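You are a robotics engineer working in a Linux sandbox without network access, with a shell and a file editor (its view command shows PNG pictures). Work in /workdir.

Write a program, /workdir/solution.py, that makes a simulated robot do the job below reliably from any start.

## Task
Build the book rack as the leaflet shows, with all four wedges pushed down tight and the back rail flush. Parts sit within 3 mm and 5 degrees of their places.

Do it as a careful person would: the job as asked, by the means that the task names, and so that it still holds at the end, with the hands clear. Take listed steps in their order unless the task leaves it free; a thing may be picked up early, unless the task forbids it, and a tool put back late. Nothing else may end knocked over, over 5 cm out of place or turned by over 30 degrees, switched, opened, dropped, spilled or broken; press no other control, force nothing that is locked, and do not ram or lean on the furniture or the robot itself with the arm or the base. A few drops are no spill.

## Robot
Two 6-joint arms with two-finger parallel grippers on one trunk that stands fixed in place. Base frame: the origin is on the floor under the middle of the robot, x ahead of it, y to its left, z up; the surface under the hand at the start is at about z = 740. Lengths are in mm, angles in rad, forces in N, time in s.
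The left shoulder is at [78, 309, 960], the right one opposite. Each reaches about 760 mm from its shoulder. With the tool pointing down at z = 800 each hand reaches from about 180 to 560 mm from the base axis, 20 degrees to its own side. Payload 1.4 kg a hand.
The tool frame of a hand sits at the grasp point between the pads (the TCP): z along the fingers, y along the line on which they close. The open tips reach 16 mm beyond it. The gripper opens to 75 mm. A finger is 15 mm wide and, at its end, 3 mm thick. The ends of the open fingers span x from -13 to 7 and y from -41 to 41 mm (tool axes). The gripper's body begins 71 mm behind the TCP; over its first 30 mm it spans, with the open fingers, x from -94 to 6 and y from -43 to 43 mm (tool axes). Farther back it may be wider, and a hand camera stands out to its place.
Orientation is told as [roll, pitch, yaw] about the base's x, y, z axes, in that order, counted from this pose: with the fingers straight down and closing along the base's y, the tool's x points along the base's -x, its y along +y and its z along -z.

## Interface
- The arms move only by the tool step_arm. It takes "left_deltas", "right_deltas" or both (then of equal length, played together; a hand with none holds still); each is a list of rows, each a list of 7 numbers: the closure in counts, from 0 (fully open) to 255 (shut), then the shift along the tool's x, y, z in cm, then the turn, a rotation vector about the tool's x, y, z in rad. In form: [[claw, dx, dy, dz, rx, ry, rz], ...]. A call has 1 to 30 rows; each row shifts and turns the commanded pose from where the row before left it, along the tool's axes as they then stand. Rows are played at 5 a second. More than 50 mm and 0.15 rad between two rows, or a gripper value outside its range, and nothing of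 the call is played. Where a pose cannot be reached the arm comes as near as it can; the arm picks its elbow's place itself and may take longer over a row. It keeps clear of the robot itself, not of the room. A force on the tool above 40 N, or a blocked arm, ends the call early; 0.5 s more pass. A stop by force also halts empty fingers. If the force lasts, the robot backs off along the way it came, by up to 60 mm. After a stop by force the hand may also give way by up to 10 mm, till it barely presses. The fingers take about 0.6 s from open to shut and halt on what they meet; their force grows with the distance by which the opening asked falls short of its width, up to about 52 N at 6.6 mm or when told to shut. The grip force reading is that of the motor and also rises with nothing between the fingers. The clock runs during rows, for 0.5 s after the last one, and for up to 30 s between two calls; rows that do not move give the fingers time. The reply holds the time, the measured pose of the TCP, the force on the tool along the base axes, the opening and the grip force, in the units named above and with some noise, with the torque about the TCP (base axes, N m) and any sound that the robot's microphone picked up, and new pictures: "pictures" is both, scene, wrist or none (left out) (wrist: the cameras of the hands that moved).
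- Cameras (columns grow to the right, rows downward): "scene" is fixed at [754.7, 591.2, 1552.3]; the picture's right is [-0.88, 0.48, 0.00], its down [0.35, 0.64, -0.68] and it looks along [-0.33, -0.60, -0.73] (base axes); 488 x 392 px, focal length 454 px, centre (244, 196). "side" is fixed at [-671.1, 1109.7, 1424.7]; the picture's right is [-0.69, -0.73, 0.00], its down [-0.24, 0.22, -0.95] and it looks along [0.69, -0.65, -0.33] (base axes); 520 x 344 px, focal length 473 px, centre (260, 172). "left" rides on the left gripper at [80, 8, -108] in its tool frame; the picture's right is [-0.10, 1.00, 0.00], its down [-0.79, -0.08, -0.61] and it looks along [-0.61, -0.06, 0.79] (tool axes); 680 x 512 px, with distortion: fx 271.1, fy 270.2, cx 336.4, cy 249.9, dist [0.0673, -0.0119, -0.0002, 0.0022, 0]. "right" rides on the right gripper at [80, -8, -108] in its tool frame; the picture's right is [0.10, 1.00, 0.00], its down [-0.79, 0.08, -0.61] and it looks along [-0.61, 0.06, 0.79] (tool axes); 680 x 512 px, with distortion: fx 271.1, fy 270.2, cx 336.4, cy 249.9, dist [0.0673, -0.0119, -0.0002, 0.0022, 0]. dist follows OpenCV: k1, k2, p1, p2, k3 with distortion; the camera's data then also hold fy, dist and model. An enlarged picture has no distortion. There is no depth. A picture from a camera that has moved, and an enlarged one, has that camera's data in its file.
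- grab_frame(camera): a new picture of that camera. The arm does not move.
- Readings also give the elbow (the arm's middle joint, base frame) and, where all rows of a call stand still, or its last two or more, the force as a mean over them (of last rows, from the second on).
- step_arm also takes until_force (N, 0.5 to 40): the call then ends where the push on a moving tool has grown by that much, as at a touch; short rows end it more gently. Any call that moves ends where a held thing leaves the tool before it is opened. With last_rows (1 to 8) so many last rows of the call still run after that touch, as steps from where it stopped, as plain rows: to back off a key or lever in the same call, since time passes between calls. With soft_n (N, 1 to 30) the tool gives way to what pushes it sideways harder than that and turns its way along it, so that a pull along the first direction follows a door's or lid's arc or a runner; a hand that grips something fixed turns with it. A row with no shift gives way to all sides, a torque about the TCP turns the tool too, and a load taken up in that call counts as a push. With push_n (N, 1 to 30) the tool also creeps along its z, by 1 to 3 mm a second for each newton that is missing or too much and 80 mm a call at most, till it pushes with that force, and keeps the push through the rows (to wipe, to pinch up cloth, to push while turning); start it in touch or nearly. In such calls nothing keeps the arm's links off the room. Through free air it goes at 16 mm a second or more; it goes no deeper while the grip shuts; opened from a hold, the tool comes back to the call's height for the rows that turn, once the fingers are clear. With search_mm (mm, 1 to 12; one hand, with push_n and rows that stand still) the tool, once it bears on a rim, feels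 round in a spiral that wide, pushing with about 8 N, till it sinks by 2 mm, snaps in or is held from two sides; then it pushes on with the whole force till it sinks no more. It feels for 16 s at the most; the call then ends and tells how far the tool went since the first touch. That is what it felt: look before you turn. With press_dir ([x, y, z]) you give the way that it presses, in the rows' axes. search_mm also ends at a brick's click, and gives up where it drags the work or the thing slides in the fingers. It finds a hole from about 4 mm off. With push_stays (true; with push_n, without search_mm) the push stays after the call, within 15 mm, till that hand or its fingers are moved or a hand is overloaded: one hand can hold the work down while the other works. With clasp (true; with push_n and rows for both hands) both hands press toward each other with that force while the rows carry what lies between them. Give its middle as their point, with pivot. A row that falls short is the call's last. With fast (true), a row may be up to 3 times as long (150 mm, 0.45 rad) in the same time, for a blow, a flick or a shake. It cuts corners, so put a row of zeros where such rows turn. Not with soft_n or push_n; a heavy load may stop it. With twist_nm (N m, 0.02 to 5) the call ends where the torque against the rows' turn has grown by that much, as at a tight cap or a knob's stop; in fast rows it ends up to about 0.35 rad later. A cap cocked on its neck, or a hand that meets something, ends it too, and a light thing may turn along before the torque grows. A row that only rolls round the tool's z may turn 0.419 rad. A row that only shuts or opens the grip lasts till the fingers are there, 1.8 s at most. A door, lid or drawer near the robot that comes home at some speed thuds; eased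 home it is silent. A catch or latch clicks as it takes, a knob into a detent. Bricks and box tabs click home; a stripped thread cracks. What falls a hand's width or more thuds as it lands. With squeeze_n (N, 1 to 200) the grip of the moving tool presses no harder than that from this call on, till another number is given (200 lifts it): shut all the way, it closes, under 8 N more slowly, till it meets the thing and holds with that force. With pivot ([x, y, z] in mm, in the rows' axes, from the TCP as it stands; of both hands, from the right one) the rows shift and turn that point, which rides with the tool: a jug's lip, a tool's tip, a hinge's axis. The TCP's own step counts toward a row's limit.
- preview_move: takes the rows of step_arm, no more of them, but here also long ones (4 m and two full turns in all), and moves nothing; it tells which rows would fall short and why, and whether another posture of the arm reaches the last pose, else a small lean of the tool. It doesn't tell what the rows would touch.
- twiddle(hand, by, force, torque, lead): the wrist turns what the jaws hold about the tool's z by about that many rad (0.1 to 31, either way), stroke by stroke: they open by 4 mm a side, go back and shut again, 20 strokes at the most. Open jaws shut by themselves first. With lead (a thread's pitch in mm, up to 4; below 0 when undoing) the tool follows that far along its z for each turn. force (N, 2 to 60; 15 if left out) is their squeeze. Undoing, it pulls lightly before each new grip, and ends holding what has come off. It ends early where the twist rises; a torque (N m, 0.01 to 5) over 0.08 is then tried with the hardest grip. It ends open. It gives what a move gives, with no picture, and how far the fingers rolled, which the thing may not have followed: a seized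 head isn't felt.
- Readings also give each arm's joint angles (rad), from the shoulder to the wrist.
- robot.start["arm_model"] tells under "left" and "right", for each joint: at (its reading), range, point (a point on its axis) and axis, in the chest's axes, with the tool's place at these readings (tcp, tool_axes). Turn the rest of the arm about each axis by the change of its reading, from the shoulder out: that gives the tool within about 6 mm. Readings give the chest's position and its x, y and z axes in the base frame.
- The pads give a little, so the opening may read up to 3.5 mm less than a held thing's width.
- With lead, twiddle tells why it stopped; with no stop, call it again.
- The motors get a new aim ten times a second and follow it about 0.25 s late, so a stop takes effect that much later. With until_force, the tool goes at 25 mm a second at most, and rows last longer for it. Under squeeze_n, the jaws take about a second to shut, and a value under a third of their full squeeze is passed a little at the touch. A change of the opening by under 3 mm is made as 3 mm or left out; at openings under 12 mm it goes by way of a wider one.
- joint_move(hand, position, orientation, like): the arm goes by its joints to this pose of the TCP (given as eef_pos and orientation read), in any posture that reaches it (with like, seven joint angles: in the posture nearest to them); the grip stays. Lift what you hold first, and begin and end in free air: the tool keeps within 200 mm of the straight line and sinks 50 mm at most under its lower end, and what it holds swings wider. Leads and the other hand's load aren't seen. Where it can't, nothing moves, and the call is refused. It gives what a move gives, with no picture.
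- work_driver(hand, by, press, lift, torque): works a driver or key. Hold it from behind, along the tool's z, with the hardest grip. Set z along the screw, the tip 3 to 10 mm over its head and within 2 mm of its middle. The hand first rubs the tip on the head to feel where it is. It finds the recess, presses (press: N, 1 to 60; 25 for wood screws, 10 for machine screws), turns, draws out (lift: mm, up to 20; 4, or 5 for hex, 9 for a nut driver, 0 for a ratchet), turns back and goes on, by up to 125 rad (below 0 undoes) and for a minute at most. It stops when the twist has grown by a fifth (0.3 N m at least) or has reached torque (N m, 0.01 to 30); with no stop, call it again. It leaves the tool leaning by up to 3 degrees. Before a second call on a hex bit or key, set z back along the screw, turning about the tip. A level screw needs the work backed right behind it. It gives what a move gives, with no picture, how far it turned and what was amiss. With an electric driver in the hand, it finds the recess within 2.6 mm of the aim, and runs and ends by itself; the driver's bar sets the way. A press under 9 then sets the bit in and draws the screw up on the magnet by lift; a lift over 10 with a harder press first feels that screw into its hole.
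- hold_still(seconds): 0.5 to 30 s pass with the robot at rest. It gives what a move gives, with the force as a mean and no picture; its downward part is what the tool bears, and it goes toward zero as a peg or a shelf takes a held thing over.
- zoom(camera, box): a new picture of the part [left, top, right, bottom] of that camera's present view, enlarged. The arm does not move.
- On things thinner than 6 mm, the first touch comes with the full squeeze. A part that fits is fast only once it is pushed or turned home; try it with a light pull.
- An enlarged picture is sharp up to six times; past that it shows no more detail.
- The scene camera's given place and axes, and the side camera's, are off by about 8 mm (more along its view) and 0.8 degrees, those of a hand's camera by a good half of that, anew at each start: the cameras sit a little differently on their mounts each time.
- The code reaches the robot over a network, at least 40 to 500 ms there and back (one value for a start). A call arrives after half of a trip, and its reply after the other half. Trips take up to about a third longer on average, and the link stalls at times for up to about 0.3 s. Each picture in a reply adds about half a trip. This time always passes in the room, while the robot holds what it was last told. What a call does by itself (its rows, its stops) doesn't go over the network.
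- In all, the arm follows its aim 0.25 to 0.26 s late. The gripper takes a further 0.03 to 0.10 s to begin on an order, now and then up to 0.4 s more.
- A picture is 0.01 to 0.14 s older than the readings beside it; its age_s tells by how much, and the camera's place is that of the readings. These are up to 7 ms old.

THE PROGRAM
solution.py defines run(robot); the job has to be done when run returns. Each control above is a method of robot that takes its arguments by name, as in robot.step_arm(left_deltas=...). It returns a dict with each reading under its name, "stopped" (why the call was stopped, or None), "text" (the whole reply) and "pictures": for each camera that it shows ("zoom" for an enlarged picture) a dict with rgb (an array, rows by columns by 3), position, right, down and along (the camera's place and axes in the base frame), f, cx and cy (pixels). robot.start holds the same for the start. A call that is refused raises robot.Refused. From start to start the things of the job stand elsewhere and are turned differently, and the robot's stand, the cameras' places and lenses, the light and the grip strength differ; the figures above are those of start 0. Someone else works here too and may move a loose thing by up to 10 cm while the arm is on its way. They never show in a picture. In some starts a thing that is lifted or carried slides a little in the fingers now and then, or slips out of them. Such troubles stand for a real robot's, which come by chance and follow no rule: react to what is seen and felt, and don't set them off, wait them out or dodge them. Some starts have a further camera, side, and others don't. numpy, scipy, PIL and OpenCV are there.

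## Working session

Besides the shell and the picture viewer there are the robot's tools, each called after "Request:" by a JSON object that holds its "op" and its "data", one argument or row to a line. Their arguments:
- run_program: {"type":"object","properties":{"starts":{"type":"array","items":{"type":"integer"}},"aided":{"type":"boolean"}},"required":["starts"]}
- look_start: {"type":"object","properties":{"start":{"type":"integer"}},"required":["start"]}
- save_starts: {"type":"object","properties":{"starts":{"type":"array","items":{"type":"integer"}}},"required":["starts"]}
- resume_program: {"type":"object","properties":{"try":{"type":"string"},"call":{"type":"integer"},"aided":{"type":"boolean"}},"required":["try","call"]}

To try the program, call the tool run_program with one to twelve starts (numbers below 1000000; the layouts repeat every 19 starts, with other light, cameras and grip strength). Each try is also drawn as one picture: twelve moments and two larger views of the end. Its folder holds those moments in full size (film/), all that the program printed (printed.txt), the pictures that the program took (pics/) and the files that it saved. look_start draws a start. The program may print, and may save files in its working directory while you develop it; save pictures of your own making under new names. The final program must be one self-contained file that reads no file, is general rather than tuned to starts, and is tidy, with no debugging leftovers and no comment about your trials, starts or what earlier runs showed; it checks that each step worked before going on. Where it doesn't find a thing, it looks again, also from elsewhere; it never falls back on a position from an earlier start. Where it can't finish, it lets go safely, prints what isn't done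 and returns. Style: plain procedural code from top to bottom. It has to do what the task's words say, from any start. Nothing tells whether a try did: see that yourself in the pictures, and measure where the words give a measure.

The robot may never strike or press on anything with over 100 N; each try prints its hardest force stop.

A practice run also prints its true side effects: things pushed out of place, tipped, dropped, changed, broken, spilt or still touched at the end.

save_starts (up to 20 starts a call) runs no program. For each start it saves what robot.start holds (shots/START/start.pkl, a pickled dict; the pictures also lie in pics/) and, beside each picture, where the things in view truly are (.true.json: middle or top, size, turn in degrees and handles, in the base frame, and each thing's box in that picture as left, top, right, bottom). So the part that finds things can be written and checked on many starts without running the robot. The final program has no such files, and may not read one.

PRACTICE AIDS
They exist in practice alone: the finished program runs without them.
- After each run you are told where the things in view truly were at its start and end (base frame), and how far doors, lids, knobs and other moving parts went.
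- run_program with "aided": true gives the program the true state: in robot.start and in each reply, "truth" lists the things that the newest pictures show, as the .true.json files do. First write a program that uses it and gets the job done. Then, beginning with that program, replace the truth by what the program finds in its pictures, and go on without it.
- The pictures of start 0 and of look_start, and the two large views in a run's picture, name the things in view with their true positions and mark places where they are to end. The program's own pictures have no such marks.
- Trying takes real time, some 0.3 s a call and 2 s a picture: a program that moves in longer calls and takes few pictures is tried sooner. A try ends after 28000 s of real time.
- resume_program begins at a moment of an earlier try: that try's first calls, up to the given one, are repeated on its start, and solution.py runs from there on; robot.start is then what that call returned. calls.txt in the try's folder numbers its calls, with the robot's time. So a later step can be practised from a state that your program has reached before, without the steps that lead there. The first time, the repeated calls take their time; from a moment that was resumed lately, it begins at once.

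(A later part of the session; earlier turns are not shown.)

View /workdir/pics/m.png

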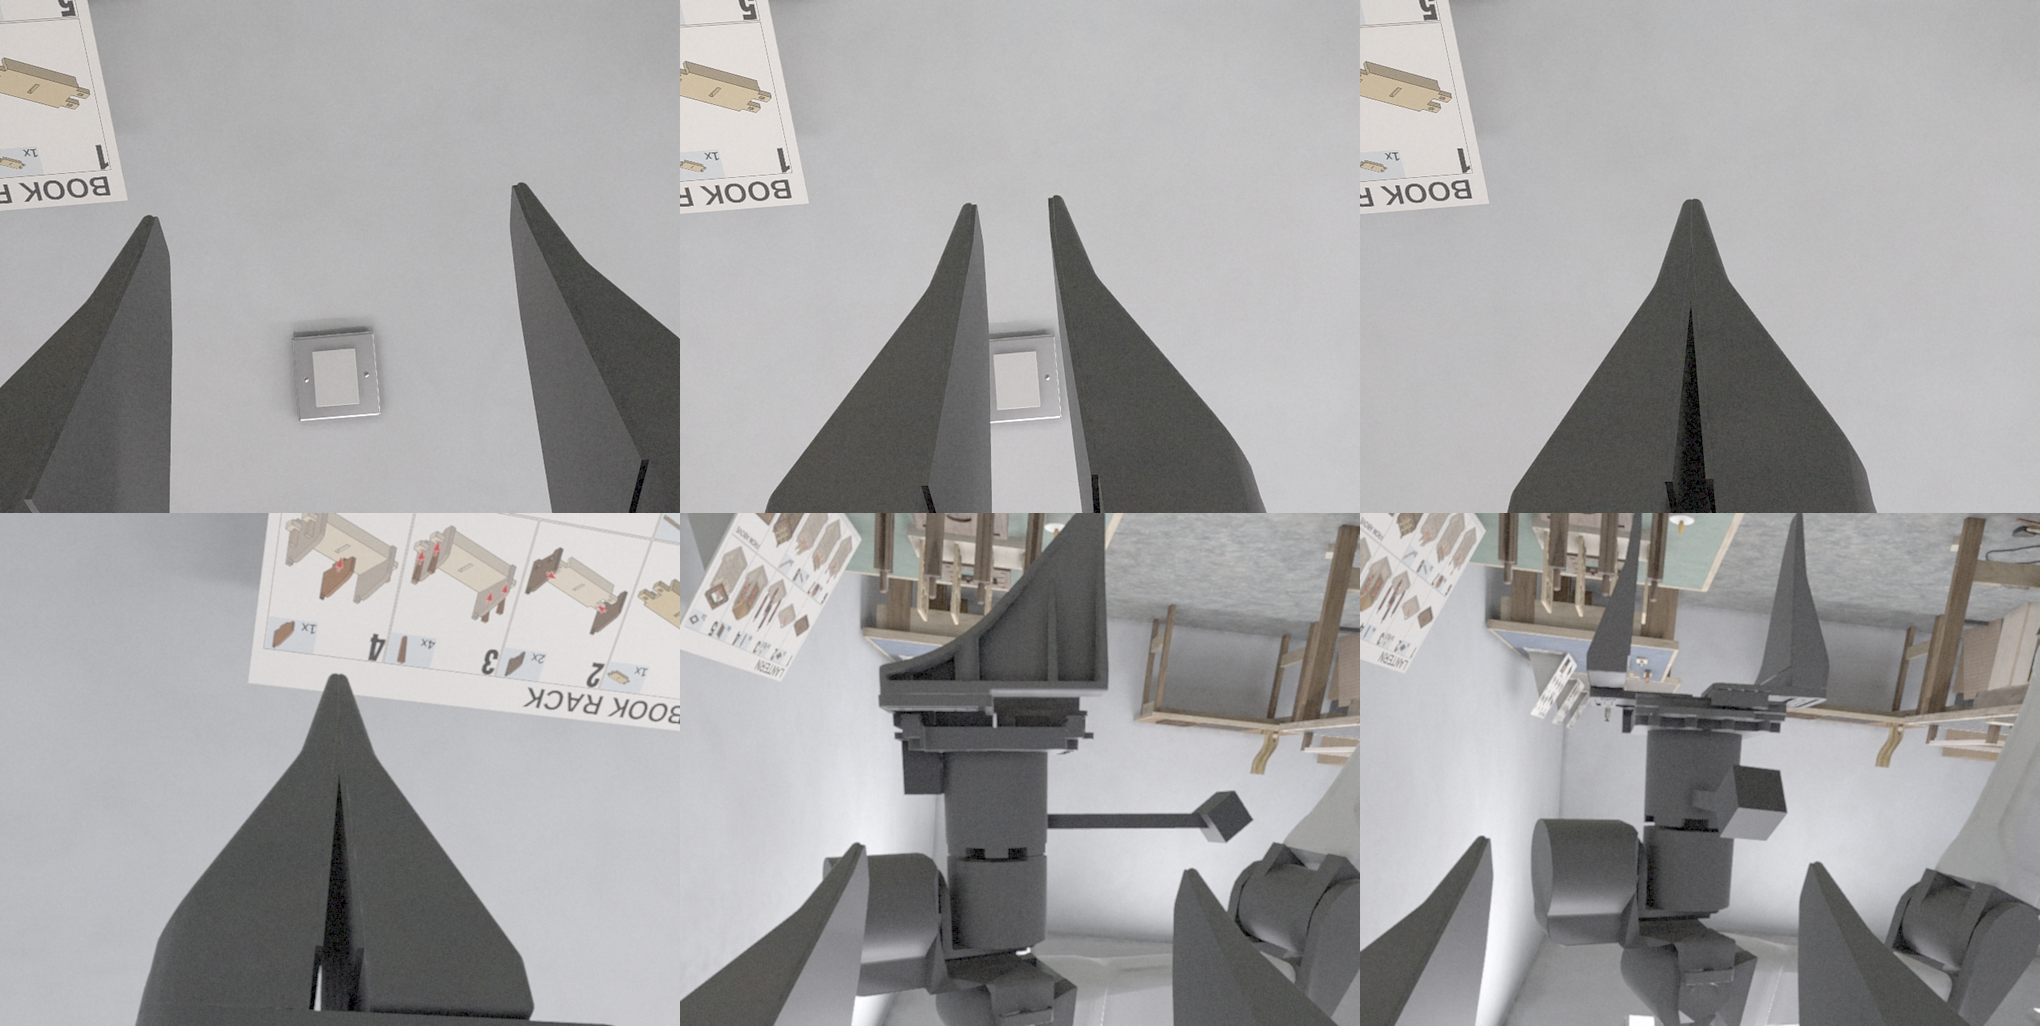

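```bash
cd /workdir; ls; ls dev runs; cat dev/kin.py dev/kin2.py dev/dv.py
```

```text
dev
pics
runs
shots
solution.py
start0
dev:
__pycache__
b1.pkl
bundle.py
cal1.py
cal11.pkl
cal2.py
cal3.py
cal4.py
cal5.py
cal6.py
cal8.pkl
dv.py
geo.py
kin.py
kin2.py
model0.py
model1.py
mont.py
reach.py
t1.py
t2.py

runs:
002_start9
003_start9
004_start9
005_start0
006_start11
006_start8
007_start8
008_start11
008_start8
009_start8
010_start8
import numpy as np
from scipy.spatial.transform import Rotation as Rot
R0=np.diag([-1.,1,-1])
def rpy2R(o): return Rot.from_euler('xyz',o).as_matrix()@R0
def R2rpy(R): return Rot.from_matrix(R@R0).as_euler('xyz')
def rv(v): return Rot.from_rotvec(v).as_matrix()
def lg(R): return Rot.from_matrix(R).as_rotvec()
def T(R,p):
    M=np.eye(4);M[:3,:3]=R;M[:3,3]=p;return M
def pose(r,h): return T(rpy2R(r[h+'_orientation']),r[h+'_eef_pos'])
J=[0,1,3,4,5,6]
class Arm:
    def __init__(s,start,h):
        m=start['arm_model'][h]
        s.at=np.array(m['at'])[J];s.rng=np.array(m['range'])[J]
        s.pt=np.array(m['point'])[J]+[0,0,960];s.ax=np.array(m['axis'])[J]
        s.ax/=np.linalg.norm(s.ax,axis=1)[:,None]
        u,_,v=np.linalg.svd(np.array(m['tool_axes']).T)
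        s.T0=T(u@v,np.array(m['tcp'])+[0,0,960])
    def fk(s,q,jac=False):
        M=np.eye(4);P=[];A=[]
        for i in range(6):
            P.append(M[:3,:3]@s.pt[i]+M[:3,3]);A.append(M[:3,:3]@s.ax[i])
            R=rv(s.ax[i]*(q[i]-s.at[i]));M=M@T(R,s.pt[i]-R@s.pt[i])
        M=M@s.T0
        if not jac:return M
        P=np.array(P);A=np.array(A)
        return M,np.vstack([np.cross(A,M[:3,3]-P).T,A.T]),P
    def ik(s,G,q=None,margin=0.0):
        q=s.at.copy() if q is None else q.copy()
        W=np.array([1,1,1,300,300,300.])
        for it in range(60):
            M,Jm,_=s.fk(q,True)
            e=np.r_[G[:3,3]-M[:3,3],lg(G[:3,:3]@M[:3,:3].T)]*W
            if np.abs(e).max()<0.05:break
            Jw=Jm*W[:,None]
            d=np.linalg.solve(Jw.T@Jw+100*np.eye(6),Jw.T@e)
            d*=min(1,0.3/np.abs(d).max())
            q=np.clip(q+d,s.rng[:,0]+margin,s.rng[:,1]-margin)
        return q,np.linalg.norm(e)
from kin import *
PT=np.array([[0,0,919.],[20,0,960],[20,0,1224],[265,0,1284],[304.5,0,1210],[265,0,1174.7]])
AX=np.array([[0,0,1.],[0,1,0],[0,1,0],[0,1,0],[-1,0,0],[0,0,-1]])
Q0=np.array([0,0,np.pi/2,np.pi/2,np.pi/2,0])
def fk(h,q):
    s=1 if h=='right' else -1
    M=T(np.eye(3),[60,-300*s,0]);P=[];A=[]
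    for i in range(6):
        ax=AX[i]*(s if i in(0,4,5) else 1)
        P.append(M[:3,:3]@PT[i]+M[:3,3]);A.append(M[:3,:3]@ax)
        R=rv(ax*(q[i]-Q0[i]));M=M@T(R,PT[i]-R@PT[i])
    M=M@T(R0,[221,0,1043.7]);P=np.array(P);A=np.array(A)
    return M,np.vstack([np.cross(A,M[:3,3]-P).T,A.T]),P,A
def ikq(h,G,q):
    q=np.array(q,float)
    for it in range(8):
        M,Jm,_,_=fk(h,q);e=np.r_[G[:3,3]-M[:3,3],lg(G[:3,:3]@M[:3,:3].T)]
        q+=np.linalg.solve(Jm,e)
    return q
def grav(h,q):
    M,_,P,A=fk(h,q)
    ms=[(1,(P[1]+P[2])/2,1.2),(2,(P[2]+P[3])/2,.9),(3,P[3],.45),(4,P[4],.4),(5,(M@[-40,0,-100,1])[:3],.7),(5,(M@[80,0,-108,1])[:3],.05)]
    return np.array([sum(A[i]@np.cross(c-P[i],[0,0,-9.81*m])/1000 for k,c,m in ms if k>=i) for i in range(6)])
import sys,pickle,time,os
import numpy as np
from kin import *
np.set_printoptions(precision=2,suppress=True,linewidth=150)
class D:
    def __init__(s,robot):
        s.robot=robot;s.r=robot.start;s.log=[]
        s.arm={h:Arm(robot.start,h) for h in('left','right')}
        s.cmd={h:pose(s.r,h) for h in s.arm};s.claw={h:0 for h in s.arm}
    def rec(s,r,tag):
        s.r=r
        s.log.append(dict({k:v for k,v in r.items() if k not in('pictures','text')},tag=tag,cmd={h:s.cmd[h].copy() for h in s.cmd},pics={c:{k:v for k,v in p.items() if k!='rgb'} for c,p in r['pictures'].items()}))
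        return r
    def save(s): pickle.dump((s.log,{k:v for k,v in s.robot.start.items() if k!='pictures'}),open('log.pkl','wb'))
    def path(s,h,Gs,tag='',**kw):
        rows=[];C=s.cmd[h]
        for G in Gs:
            a=np.round(C[:3,:3].T@(G[:3,3]-C[:3,3])/10,2);w=np.round(lg(C[:3,:3].T@G[:3,:3]),3)
            rows.append([s.claw[h]]+list(a)+list(w));C=C@T(rv(w),a*10)
        s.cmd[h]=C.copy()
        return s.rec(s.robot.step_arm(**{h+'_deltas':rows},**kw),tag)
    def go(s,h,G,step=25,hold=0,tag='',**kw):
        C=s.cmd[h];d=G[:3,3]-C[:3,3];w=lg(C[:3,:3].T@G[:3,:3])
        n=int(max(1,np.ceil(np.linalg.norm(d)/step),np.ceil(np.linalg.norm(w)/0.12)))
        Gs=[T(C[:3,:3]@rv(w*i/n),C[:3,3]+d*i/n) for i in range(1,n+1)]+[G]*hold
        while len(Gs)>30: s.path(h,Gs[:30]);Gs=Gs[30:]
        return s.path(h,Gs,tag,**kw)
    def q(s,h): return np.array(s.r[h+'_joint angles'])[J]
    def show(s,h,tag=''):
        M=pose(s.r,h);c=s.cmd[h]
        print(tag,'t',s.r['t'],'p',M[:3,3],'err',M[:3,3]-c[:3,3],np.degrees(lg(M[:3,:3]@c[:3,:3].T)),'F',s.r[h+'_ft_force'],'op',s.r[h+'_opening'],s.r['stopped'])
    def view(s,h,target,rpy,dist,up=20):
        R=rpy2R(rpy);a=np.radians(37.6-up)
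        cam=np.array([80,8 if h=='left' else -8,-108.])
        return T(R,np.array(target)-R@(cam+dist*np.array([-np.sin(a),0,np.cos(a)])))
    def zoom(s,cam,box): return s.rec(s.robot.zoom(camera=cam,box=[int(b) for b in box]),'zoom')
    def grab(s,cam): return s.rec(s.robot.grab_frame(camera=cam),'grab')
    def orbit(s,h,target,az,zen,dist,up=20):
        # az: heading of the view, zen: angle of the view from straight down (deg)
        G=s.view(h,target,[0,-np.radians(zen-37.6+up),np.radians(az)],dist,up)
        return G
    def safe(s,h,G,zsafe=950,**kw):
        q,e=s.arm[h].ik(G,margin=0.02)
        if e>1: print('unreachable',G[:3,3],e);return False
        C=s.cmd[h]
        A=C.copy();A[2,3]=max(C[2,3],zsafe);B=G.copy();B[2,3]=max(G[2,3],zsafe)
        if A[2,3]>C[2,3]+1:s.go(h,A,step=40)
        s.go(h,B,step=40);s.go(h,G,step=20,hold=4,**kw);return True
    def zat(s,h,P,half):
        p=s.log[-1]['pics'].get(h) or s.lastpic
        s.lastpic=p
        v=np.array(P)-p['position'];z=v@p['along']
        u=p['cx']+p['f']*(v@p['right'])/z;w=p['cy']+p['f']*(v@p['down'])/z
        u=np.clip(u,half,680-half);w=np.clip(w,half*.753,512-half*.753)
        return s.zoom(h,[u-half,w-half*.753,u+half,w+half*.753])
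```

```bash
cd /workdir; cat dev/geo.py dev/model1.py dev/bundle.py; cat solution.py
```

```text
import json,numpy as np,cv2
from kin import *
from PIL import Image
def prism(loops,axes,lo,hi):
    """outline (anticlockwise) and holes (clockwise) in the plane axes[:2], drawn out along axes[2]"""
    E=np.eye(3)[list(axes)]
    loops=[np.array(l,float) for l in loops]
    faces=[([l@E[:2]+h*E[2] for l in loops],s*E[2]) for h,s in((lo,-1),(hi,1))]
    edges=[]
    for l in loops:
        d=np.roll(l,-1,0)-l
        n=(np.c_[d[:,1],-d[:,0]]/np.linalg.norm(d,axis=1)[:,None])@E[:2]
        P=l@E[:2]
        for i in range(len(l)):
            a,b=P[i],P[(i+1)%len(l)]
            faces.append(([np.array([a+lo*E[2],b+lo*E[2],b+hi*E[2],a+hi*E[2]])],n[i]))
            edges+=[(a+lo*E[2],b+lo*E[2],n[i],-E[2]),(a+hi*E[2],b+hi*E[2],n[i],E[2]),(a+lo*E[2],a+hi*E[2],n[i],n[i-1])]
    return faces,edges
def rect(x0,x1,y0,y1): return [(x0,y0),(x1,y0),(x1,y1),(x0,y1)]
def hole(*a): return rect(*a)[::-1]
def solid(*ps): return dict(faces=sum((p[0] for p in ps),[]),edges=np.array(sum((p[1] for p in ps),[])))
def load(f):
    j=json.load(open(f[:-4]+'.json'));j['rgb']=np.array(Image.open(f).convert('RGB'));return view(j)
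def view(p):
    rgb=p['rgb'];K=np.array([[p['f'],0,p['cx']-.5],[0,p.get('fy',p['f']),p['cy']-.5],[0,0,1]])
    if 'dist' in p: rgb=cv2.undistort(rgb,K,np.array(p['dist']))
    u,_,v=np.linalg.svd(np.c_[p['right'],p['down'],p['along']])
    return dict(rgb=rgb,K=K,T=T(u@v,p['position']),log=cv2.GaussianBlur(np.log(rgb.astype(np.float32)+12),(0,0),0.8))
def app(M,P): return P@M[:3,:3].T+M[:3,3]
def proj(K,P): return P[...,:2]/np.maximum(P[...,2:],1)*[K[0,0],K[1,1]]+K[:2,2]
inv=np.linalg.inv
def depth(v,items):
    H,W=v['rgb'].shape[:2];K=v['K']
    Z=np.zeros((H,W),np.float32);L=np.full((H,W),-1,np.int16)
    xs=((np.arange(W)-K[0,2])/K[0,0]).astype(np.float32);ys=((np.arange(H)-K[1,2])/K[1,1]).astype(np.float32)
    for k,(m,M) in enumerate(items):
        for loops,n in m['faces']:
            Ls=[app(M,l) for l in loops];n=M[:3,:3]@n;d=n@Ls[0][0]
            if d>-1e-3 or Ls[0][:,2].min()<10: continue
            U=[proj(K,l) for l in Ls]
            x0,y0=np.maximum(U[0].min(0),0).astype(int);x1,y1=np.minimum(U[0].max(0)+2,[W,H]).astype(int)
            if x1<=x0 or y1<=y0: continue
            mk=np.zeros((y1-y0,x1-x0),np.uint8)
            cv2.fillPoly(mk,[np.round((u-[x0,y0])*16).astype(np.int32) for u in U],1,shift=4)
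            w=np.minimum((n[0]*xs[None,x0:x1]+n[1]*ys[y0:y1,None]+n[2])/d,1/Ls[0][:,2].min())*mk
            up=w>Z[y0:y1,x0:x1]
            Z[y0:y1,x0:x1][up]=w[up];L[y0:y1,x0:x1][up]=k
    return Z,L
def samples(v,items,k,Z,step=8):
    m,M=items[k];K=v['K'];H,W=Z.shape
    E=m['edges'];A=app(M,E[:,0]);B=app(M,E[:,1])
    f1=np.sum((E[:,2]@M[:3,:3].T)*A,1)<0;f2=np.sum((E[:,3]@M[:3,:3].T)*A,1)<0
    ok=(f1|f2)&(A[:,2]>10)&(B[:,2]>10)&((f1!=f2)|(np.sum(E[:,2]*E[:,3],1)<0.8))
    n=np.where(ok,np.minimum(np.linalg.norm(proj(K,A)-proj(K,B),axis=1)/step,400).astype(int),0)
    e=np.repeat(np.arange(len(E)),n);s=(np.arange(n.sum())-np.repeat(np.cumsum(n)-n,n)+.5)/n[e]
    P=A[e]+(B-A)[e]*s[:,None];U=proj(K,P)
    ins=(U>3).all(1)&(U<[W-4,H-4]).all(1)
    e,s,P,U=e[ins],s[ins],P[ins],U[ins]
    Zm=cv2.erode(Z,np.ones((3,3),np.uint8))
    vis=Zm[np.round(U[:,1]).astype(int),np.round(U[:,0]).astype(int)]<1/(P[:,2]-1.5)
    return e[vis],s[vis]
def measure(v,U,D,rad,sig=None):
    N=np.c_[-D[:,1],D[:,0]];t=np.arange(-rad-1,rad+2)
    G=(U[:,None,None]+N[:,None,None]*t[None,None,:,None]+D[:,None,None]*np.array([-3,-1,1,3])[None,:,None,None]).astype(np.float32)
    pr=cv2.remap(v['log'],G[...,0].reshape(len(U),-1),G[...,1].reshape(len(U),-1),cv2.INTER_LINEAR,borderMode=cv2.BORDER_REPLICATE).reshape(len(U),4,-1,3).mean(1)
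    d=pr[:,2:]-pr[:,:-2];mu=d.mean(2,keepdims=True)
    g=np.sqrt(mu[...,0]**2+6*np.sum((d-mu)**2,2))
    pk=(g[:,1:-1]>=g[:,2:])&(g[:,1:-1]>g[:,:-2])
    sc=np.sqrt(g[:,1:-1])*pk*np.exp(-.5*(t[2:-2]/(sig or rad*.7))**2)
    i=sc.argmax(1)+1;r=np.arange(len(U))
    a,b,c=g[r,i-1],g[r,i],g[r,i+1]
    off=t[i+1]+np.clip(.5*(a-c)/np.minimum(a-2*b+c,-1e-6),-.5,.5)
    return U+N*off[:,None],N,b*(sc.max(1)>0)
def overlay(v,items,scale=1,only=None):
    Z,_=depth(v,items);im=cv2.resize(v['rgb'],None,fx=scale,fy=scale,interpolation=cv2.INTER_CUBIC)
    for k,(m,M) in enumerate(items):
        e,s=samples(v,items,k,Z,5/scale);E=m['edges']
        U=(proj(v['K'],app(M,E[e,0]+(E[e,1]-E[e,0])*s[:,None]))+.5)*scale-.5
        for u in U: cv2.circle(im,tuple(np.round(u*16).astype(int)),10,(255,0,255),-1,cv2.LINE_AA,4)
    return im
def ortho(v,M,axes,h,rng,res=4,grid=10):
    a=np.arange(rng[0],rng[1],1/res);b=np.arange(rng[3],rng[2],-1/res)
    P=np.zeros((len(b),len(a),3));P[...,axes[0]]=a[None];P[...,axes[1]]=b[:,None];P[...,axes[2]]=h
    U=proj(v['K'],app(M,P)).astype(np.float32)
    im=cv2.remap(v['rgb'],U[...,0],U[...,1],cv2.INTER_CUBIC)
    im=(255*(im/255.)**0.7).astype(np.uint8)
    for x in range(int(np.ceil(rng[0]/grid))*grid,int(rng[1]),grid):
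        cv2.putText(im,str(x),(int((x-rng[0])*res)-8,10),0,.33,(255,255,0))
        for y in range(int(np.ceil(rng[2]/grid))*grid,int(rng[3]),grid):
            cv2.drawMarker(im,(int(round((x-rng[0])*res)),int(round((rng[3]-y)*res))),(0,255,255),cv2.MARKER_CROSS,3)
    for y in range(int(np.ceil(rng[2]/grid))*grid,int(rng[3]),grid): cv2.putText(im,str(y),(0,int((rng[3]-y)*res)+4),0,.33,(255,255,0))
    return im
def sheet(ims,cols,f='/workdir/pics/m.png'):
    w=max(i.shape[1] for i in ims);h=max(i.shape[0] for i in ims)
    W=np.zeros((h*((len(ims)+cols-1)//cols),w*cols,3),np.uint8)
    for s,i in enumerate(ims): W[(s//cols)*h:,(s%cols)*w:][:i.shape[0],:i.shape[1]]=i
    Image.fromarray(W).save(f)
from geo import *
G0=dict(sh=110,t0=18,t1=46,tc=1.5,h0=122.7,h1=139.2,hw=5.4,sw=6.4,sl=25.5,pt=14,r0=43.3,r1=55.3,rl=110,st=39,
 bf=84,bx1=-52,bz1=97,bx2=27.5,n0=42,n1=56,nz=105.7,m0=17,m1=47,mz0=23.2,mz1=40,
 df=56,dx1=-45,dz1=69,dx2=27.3,dn0=42,dn1=56,dnz=77,dt=25,dtz=11,
 q0=109,q1=126,qm=6.8,qz=14.5,
 wb=5.7,wa=10,
 ax=80,ay=28,az=17.3,cy0=-98,kx=20,ky0=-175,ky1=25,kz=27)
def models(g):
    class o:pass
    for k,v in g.items(): setattr(o,k,v)
    end=[(60,o.sh),(o.t1,o.sh),(o.t1,155-o.tc),(o.t1-o.tc,155),(o.t0+o.tc,155),(o.t0,155-o.tc),(o.t0,o.sh)]
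    end=end+[(-x,y) for x,y in end[::-1]]
    out=end+[(-x,-y) for x,y in end]
    c=(o.t0+o.t1)/2
    holes=[hole(sx*c-o.hw,sx*c+o.hw,*sorted((sy*o.h0,sy*o.h1))) for sx in(-1,1) for sy in(-1,1)]+[hole(-o.sl,o.sl,-o.sw,o.sw)]
    shelf=solid(prism([out]+holes,(0,1,2),o.st-o.pt,o.st),prism([rect(o.r0,o.r1,-o.rl,o.rl)],(0,1,2),0,o.st-o.pt),prism([rect(-o.r1,-o.r0,-o.rl,o.rl)],(0,1,2),0,o.st-o.pt))
    board=solid(prism([[(-66,0),(66,0),(66,120),(o.n1,120),(o.n1,o.nz),(o.n0,o.nz),(o.n0,120),(o.bx2,120),(o.bx1,o.bz1),(-66,o.bf)],hole(o.m0,o.m1,o.mz0,o.mz1),hole(-o.m1,-o.m0,o.mz0,o.mz1)],(0,2,1),-7.5,7.5))
    div=solid(prism([[(-60,o.dtz),(-o.dt,o.dtz),(-o.dt,0),(o.dt,0),(o.dt,o.dtz),(60,o.dtz),(60,91),(o.dn1,91),(o.dn1,o.dnz),(o.dn0,o.dnz),(o.dn0,91),(o.dx2,91),(o.dx1,o.dz1),(-60,o.df)]],(0,2,1),-6,6))
    def n(a,b): return [(a,0),(a,o.qz),(b,o.qz),(b,0)]
    rail=solid(prism([[(-139,0)]+n(-o.q1,-o.q0)+n(-o.qm,o.qm)+n(o.q0,o.q1)+[(139,0),(139,28),(-139,28)]],(1,2,0),-6,6))
    wedge=solid(prism([[(-o.wb,0),(o.wb,0),(o.wa,76),(-o.wa,76)]],(1,2,0),-5,5))
    sa=solid(prism([rect(-o.ax,o.ax,-o.ay,o.ay)],(0,1,2),0,o.az))
    sc=solid(prism([rect(-o.ax,o.ax,o.cy0,o.ay)],(0,1,2),0,o.az))
    sk=solid(prism([rect(-o.kx,o.kx,o.ky0,o.ky1)],(0,1,2),0,o.kz))
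    return dict(shelf=shelf,board=board,div=div,rail=rail,wedge=wedge,sa=sa,sc=sc,sk=sk)
def P(x,y,z,a=0): return T(rv([0,0,np.radians(a)]),[x,y,z])
def world(xb,yl,shelf,rail):
    W=[('shelf',P(shelf[0],shelf[1],740,shelf[2]-90)),('rail',P(rail[0],rail[1],740,rail[2]-90)),('board',P(xb,yl,746)),('board',P(xb,yl-570,746)),('div',P(xb,yl-640,747.5)),
     ('sa',P(xb,yl,740)),('sc',P(xb,yl-570,740)),('sk',P(xb-175,yl+5,740))]
    return W+[('wedge',P(xb-175,yl+5-50*i,744)) for i in range(4)]
def true_world(s):
    import glob
    th={}
    for f in glob.glob(f'/workdir/shots/{s%19}/pics/*.true.json'):
        for t in json.load(open(f))['things']: th.setdefault(t['name'],[]).append(t)
    b=max(th['walnut end board'],key=lambda t:t['centre'][1])['centre'];s=th['maple shelf'][0];r=th['notched back rail'][0]
    return world(b[0],b[1],s['centre'][:2]+[s['yaw']],r['centre'][:2]+[r['yaw']])
from model1 import *
import glob,pickle,sys
def tw(x): return T(rv(x[3:]),x[:3])
def coarse(v,items,R=60):
    Z,_=depth(v,items);Us=[];Ns=[]
    for k,(m,M) in enumerate(items):
        e,s=samples(v,items,k,Z,6);E=m['edges']
        U=proj(v['K'],app(M,E[e,0]+(E[e,1]-E[e,0])*s[:,None]));D=proj(v['K'],app(M,E[e,1]))-proj(v['K'],app(M,E[e,0]))
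        D/=np.linalg.norm(D,axis=1)[:,None];Us.append(U);Ns.append(np.c_[-D[:,1],D[:,0]])
    U=np.vstack(Us);N=np.vstack(Ns)
    L=cv2.GaussianBlur(v['log'],(0,0),3);gx=cv2.Sobel(L,-1,1,0);gy=cv2.Sobel(L,-1,0,1);H,W=Z.shape
    best=(-1,)
    for dx in range(-R,R+1,3):
        for dy in range(-R,R+1,3):
            x=np.clip(U[:,0]+dx,0,W-1).astype(int);y=np.clip(U[:,1]+dy,0,H-1).astype(int)
            s=np.minimum(np.linalg.norm(gx[y,x]*N[:,:1]+gy[y,x]*N[:,1:],axis=1),.6).sum()
            if s>best[0]:best=(s,dx,dy)
    return np.array(best[1:])/v['K'][0,0],np.median(1/Z[Z>0])
def bundle(views,W,g,models,free,osig,rads,gs=3):
    g=dict(g);g0=dict(g);W=[list(w) for w in W];W0=[w[1].copy() for w in W]
    ng=len(free);no=len(W);n=ng+6*no+6*len(views)
    for rad in rads:
        Ms=models(g);dM=[]
        for f in free:
            m2=models(dict(g,**{f:g[f]+.01}));dM.append({k:(m2[k]['edges'][:,:2]-Ms[k]['edges'][:,:2])/.01 for k in Ms})
        Hs=np.zeros((n,n));b=np.zeros(n);res=[]
        for iv,v in enumerate(views):
            Ci=inv(v['C']);items=[(Ms[nm],Ci@M) for nm,M in W];Z,_=depth(v,items);rr=[]
            for k,(m,M) in enumerate(items):
                if 'use' in v and k not in v['use']: continue
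                e,s=samples(v,items,k,Z,6)
                if len(e)==0:continue
                E=m['edges'];Pl=E[e,0]+(E[e,1]-E[e,0])*s[:,None];Pc=app(M,Pl);U=proj(v['K'],Pc)
                D=proj(v['K'],app(M,E[e,1]))-proj(v['K'],app(M,E[e,0]));D/=np.linalg.norm(D,axis=1)[:,None]
                Q,N,st=measure(v,U,D,rad);r=np.sum((Q-U)*N,1)
                w=np.clip(st/.12,0,1)/(1+(r/(rad/4))**2)**2*.3
                if 'mask' in v: w*=~v['mask'][U[:,1].astype(int),U[:,0].astype(int)]
                f=v['K'][0,0];a=np.c_[N*f,-np.sum(N*Pc[:,:2],1)*f/Pc[:,2]]/Pc[:,2:];al=a@M[:3,:3]
                Jm=np.zeros((len(e),n))
                for i in range(ng):
                    d=dM[i][W[k][0]];Jm[:,i]=np.sum(al*(d[e,0]+(d[e,1]-d[e,0])*s[:,None]),1)
                Jm[:,ng+6*k:][:,:6]=np.c_[al,np.cross(Pl,al)]
                Jm[:,ng+6*no+6*iv:][:,:6]=-np.c_[a,np.cross(Pc,a)]
                Hs+=Jm.T@(Jm*w[:,None]);b+=Jm.T@(w*r);rr+=list(r[st>.05])
            res.append(np.median(np.abs(rr)))
        for i,f in enumerate(free): Hs[i,i]+=1/gs**2;b[i]+=(g0[f]-g[f])/gs**2
        for k in range(no):
            s=1/np.array(osig[W[k][0]])**2;X=inv(W[k][1])@W0[k];i=np.arange(6)+ng+6*k
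            Hs[i,i]+=s;b[i]+=s*np.r_[X[:3,3],lg(X[:3,:3])]
        for iv,v in enumerate(views):
            s=1/np.array([10,10,10,.05,.05,.05])**2;X=inv(v['C'])@v['T'];i=np.arange(6)+ng+6*no+6*iv
            Hs[i,i]+=s;b[i]+=s*np.r_[X[:3,3],lg(X[:3,:3])]
        x=np.linalg.solve(Hs,b)
        for i,f in enumerate(free): g[f]+=x[i]
        for k in range(no): W[k][1]=W[k][1]@tw(x[ng+6*k:][:6])
        for iv,v in enumerate(views): v['C']=v['C']@tw(x[ng+6*no+6*iv:][:6])
    sd=np.sqrt(np.diag(inv(Hs)))
    print('res',np.round(res,2))
    print(' '.join('%s=%.2f(%.2f)'%(f,g[f],sd[i]) for i,f in enumerate(free)))
    return g,W
fx=[.01,.01,.01,1e-4,1e-4,1e-4]
OS=dict(shelf=[1,1,.01,1e-4,1e-4,.02],rail=[1,1,.01,1e-4,1e-4,.02],board=[.3,.3,.1,.01,.001,.003],div=[.3,.3,.3,.01,.001,.003],wedge=[.5,.5,.1,.01,.01,.02],sa=fx,sc=fx,sk=fx)
if __name__=='__main__':
    np.set_printoptions(precision=2,suppress=True,linewidth=150)
    G0.update(ax=80,t0=16,t1=46,h0=123,h1=139)
    Ms=models(G0);W=world(565,255,(577,-40,57),(377,-312,-108),(0,0,0,0))
    views=[load(f) for f in sorted(glob.glob('../runs/005_start0/pics/*zoom.png'))[:11]]
    for v in views:
        d,z=coarse(v,[(Ms[n],inv(v['T'])@M) for n,M in W])
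        v['C']=v['T']@T(rv([d[1]*.6,-d[0]*.6,0]),[-d[0]*z*.4,-d[1]*z*.4,0])
    g,W=bundle(views,W,G0,models,[],OS,[20,20,16,16,12,12])
    g,W=bundle(views,W,g,models,list(G0),OS,[20,20,20,16,16,16,12,12,12,8,8,8,6,6,4,4,4])
    for n,M in W: print(n,M[:3,3],np.degrees(lg(M[:3,:3])))
    for v in views:
        X=inv(v['T'])@v['C'];print(X[:3,3],np.degrees(lg(X[:3,:3])))
    pickle.dump((g,W,[v['C'] for v in views]),open('b1.pkl','wb'))
    Ms=models(g)
    sheet([overlay(v,[(Ms[n],inv(v['C'])@M) for n,M in W]) for v in [views[i] for i in (0,2,4,5,6,7,8,9,10)]],3)
import sys
sys.path.insert(0,'/workdir/dev')
from dv import *
from kin2 import *
def run(robot):
    d=D(robot)
    for h,s in(('left',1),('right',-1)):
        d.go(h,T(rpy2R([0,-0.9,0]),[400,300*s,1100]),hold=3)
        for c in(0,130,204,255):
            d.claw[h]=c;d.go(h,d.cmd[h],hold=5);print(h,c,d.r[h+'_opening'],d.r[h+'_finger_force'])
            d.zoom(h,[206,150,466,346])
        d.claw[h]=0
    d.go('left',T(rpy2R([0,0,0]),[400,130,1000]),hold=3)
    G=d.orbit('right',[430,130,1070],90,85,330,20);print(d.arm['right'].ik(G))
    d.go('right',G,hold=4,pictures='wrist');d.zat('right',[430,130,1090],150)
    d.go('left',T(rpy2R([0,0,np.pi/2]),[400,130,1000]),hold=3);d.zat('right',[400,130,1090],150)
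    d.save()
```

```bash
cd /workdir; cat dev/cal1.py; cat dev/cal6.py | head -80; ls start0/pics; ls shots/0 shots/0/pics; cat start0/pics/000_left.json
```

```text
from bundle import *
np.set_printoptions(precision=2,suppress=True,linewidth=150)
Ms=models(G0)
def search(v,W):
    items=[(Ms[n],inv(v['T'])@M) for n,M in W]
    Z,_=depth(v,items);Ps=[];Ns=[]
    for k,(m,M) in enumerate(items):
        e,s=samples(v,items,k,Z,6);E=m['edges']
        Ps.append(app(M,E[e,0]+(E[e,1]-E[e,0])*s[:,None]));D=proj(v['K'],app(M,E[e,1]))-proj(v['K'],app(M,E[e,0]))
        D/=np.linalg.norm(D,axis=1)[:,None];Ns.append(np.c_[-D[:,1],D[:,0]])
    Pc=np.vstack(Ps);N=np.vstack(Ns);rng=np.random.default_rng(0);H,Wd=Z.shape
    c=np.zeros((1,6))
    for blur,sc,n in((3,1,4000),(2,.3,2000),(1.5,.1,1000)):
        L=cv2.GaussianBlur(v['log'],(0,0),blur);ok=(~v['mask'])[...,None];gx=cv2.Sobel(L,-1,1,0)*ok*blur;gy=cv2.Sobel(L,-1,0,1)*ok*blur
        X=c[rng.integers(len(c),size=n)]+rng.normal(size=(n,6))*[4,4,4,.04,.04,.04]*sc
        U=proj(v['K'],np.einsum('hij,pj->hpi',Rot.from_rotvec(X[:,3:]).as_matrix(),Pc)+X[:,None,:3])
        x=np.clip(U[...,0]+.5,0,Wd-1).astype(int);y=np.clip(U[...,1]+.5,0,H-1).astype(int)
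        s=np.minimum(np.linalg.norm(gx[y,x]*N[:,:1]+gy[y,x]*N[:,1:],axis=2),1.5).sum(1)
        c=X[np.argsort(-s)[:10]]
    return v['T']@inv(tw(c[0]))
for run,s in(('006_start8',8),('006_start11',11)):
    W=true_world(s);log,st=pickle.load(open(f'../runs/{run}/log.pkl','rb'));log=[l for l in log if l['tag']=='cal']
    views=[]
    for h in('left','right'):
        vs=[load(f) for f in sorted(glob.glob(f'../runs/{run}/pics/*{h}.png'))[1:]]
        m=np.percentile([v['rgb'].max(2) for v in vs],80,axis=0)<85
        m[355:]=1
        m=cv2.dilate(m.astype(np.uint8),np.ones((9,9),np.uint8))>0
        for v in vs: v['mask']=m;v['h']=h;v['C']=search(v,W)
        views+=vs
    print(len(views),len(log))
    g,W=bundle(views,W,G0,models,[],OS,[6,6,4,4,3,3])
    g,W=bundle(views,W,G0,models,['ax','ay','az','cy0','kx','ky0','ky1','kz','st','pt','r1','q0','q1','wa','dtz'],OS,[4,4,3,3,3,3])
    for n,M in W: print(n,M[:3,3],np.degrees(lg(M[:3,:3])))
    pickle.dump([(v['h'],v['T'],v['C'],l) for v,l in zip(views,log)]+[st],open(f'cal{s}.pkl','wb'))
    if s==8: sheet([overlay(v,[(Ms[n],inv(v['C'])@M) for n,M in W])[:400] for v in views[::11]],2)
import pickle
from kin2 import *
from scipy.optimize import least_squares
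np.set_printoptions(precision=2,suppress=True,linewidth=170)
rows=[]
for s in(8,11):
  D=pickle.load(open(f'cal{s}.pkl','rb'))[:-1]
  for h in('left','right'):
    for x in D:
        if x[0]!=h:continue
        q=np.array(x[3][h+'_joint angles'])[J];c=ikq(h,x[3]['cmd'][h],q)
        rows.append((fk(h,q)[1],q-c,np.array(x[3][h+'_mean force']),np.array(x[3][h+'_ft_torque'])))
def pred(p,Jm,e):
    Jv=Jm[:3]/1000;tau=p[:6]*e
    A=np.vstack([Jv,Jm[3:]*p[6]])
    w=np.linalg.solve(A@A.T+p[7]**2*np.eye(6),A@tau)
    return w[:3],w[3:]*p[6]
r=least_squares(lambda p:np.ravel([pred(p,Jm,e)[0]-F for Jm,e,F,M in rows]),[80,80,80,10,10,10,.05,.03],loss='soft_l1')
print(r.x,np.std(r.fun),np.median(np.abs(r.fun)))
for Jm,e,F,M in rows[:6]: print(*pred(r.x,Jm,e),F,M)
log,st=pickle.load(open('../runs/008_start8/log.pkl','rb'));h='right'
for l in log[::4]:
    q=np.array(l[h+'_joint angles'])[J];c=ikq(h,l['cmd'][h],q)
    print(l['t'],pred(r.x,fk(h,q)[1],q-c)[0],l[h+'_ft_force'],np.degrees(q-c))
000_left.json
000_left.png
000_right.json
000_right.png
000_scene.json
000_scene.png
000_side.json
000_side.png
shots/0:
pics
start.pkl

shots/0/pics:
000_left.json
000_left.png
000_left.true.json
000_right.json
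000_right.png
000_right.true.json
000_scene.json
000_scene.png
000_scene.true.json
000_side.json
000_side.png
000_side.true.json
{"position": [202.8, 438.9, 1081.9], "right": [0.08, 0.9967, -0.0139], "down": [0.7992, -0.0559, 0.5984], "along": [0.5957, -0.059, -0.8011], "f": 271.1, "cx": 336.4, "cy": 249.9, "fy": 270.2, "dist": [0.0673, -0.0119, -0.0002, 0.0022, 0], "model": "radial", "age_s": 0.036}
```

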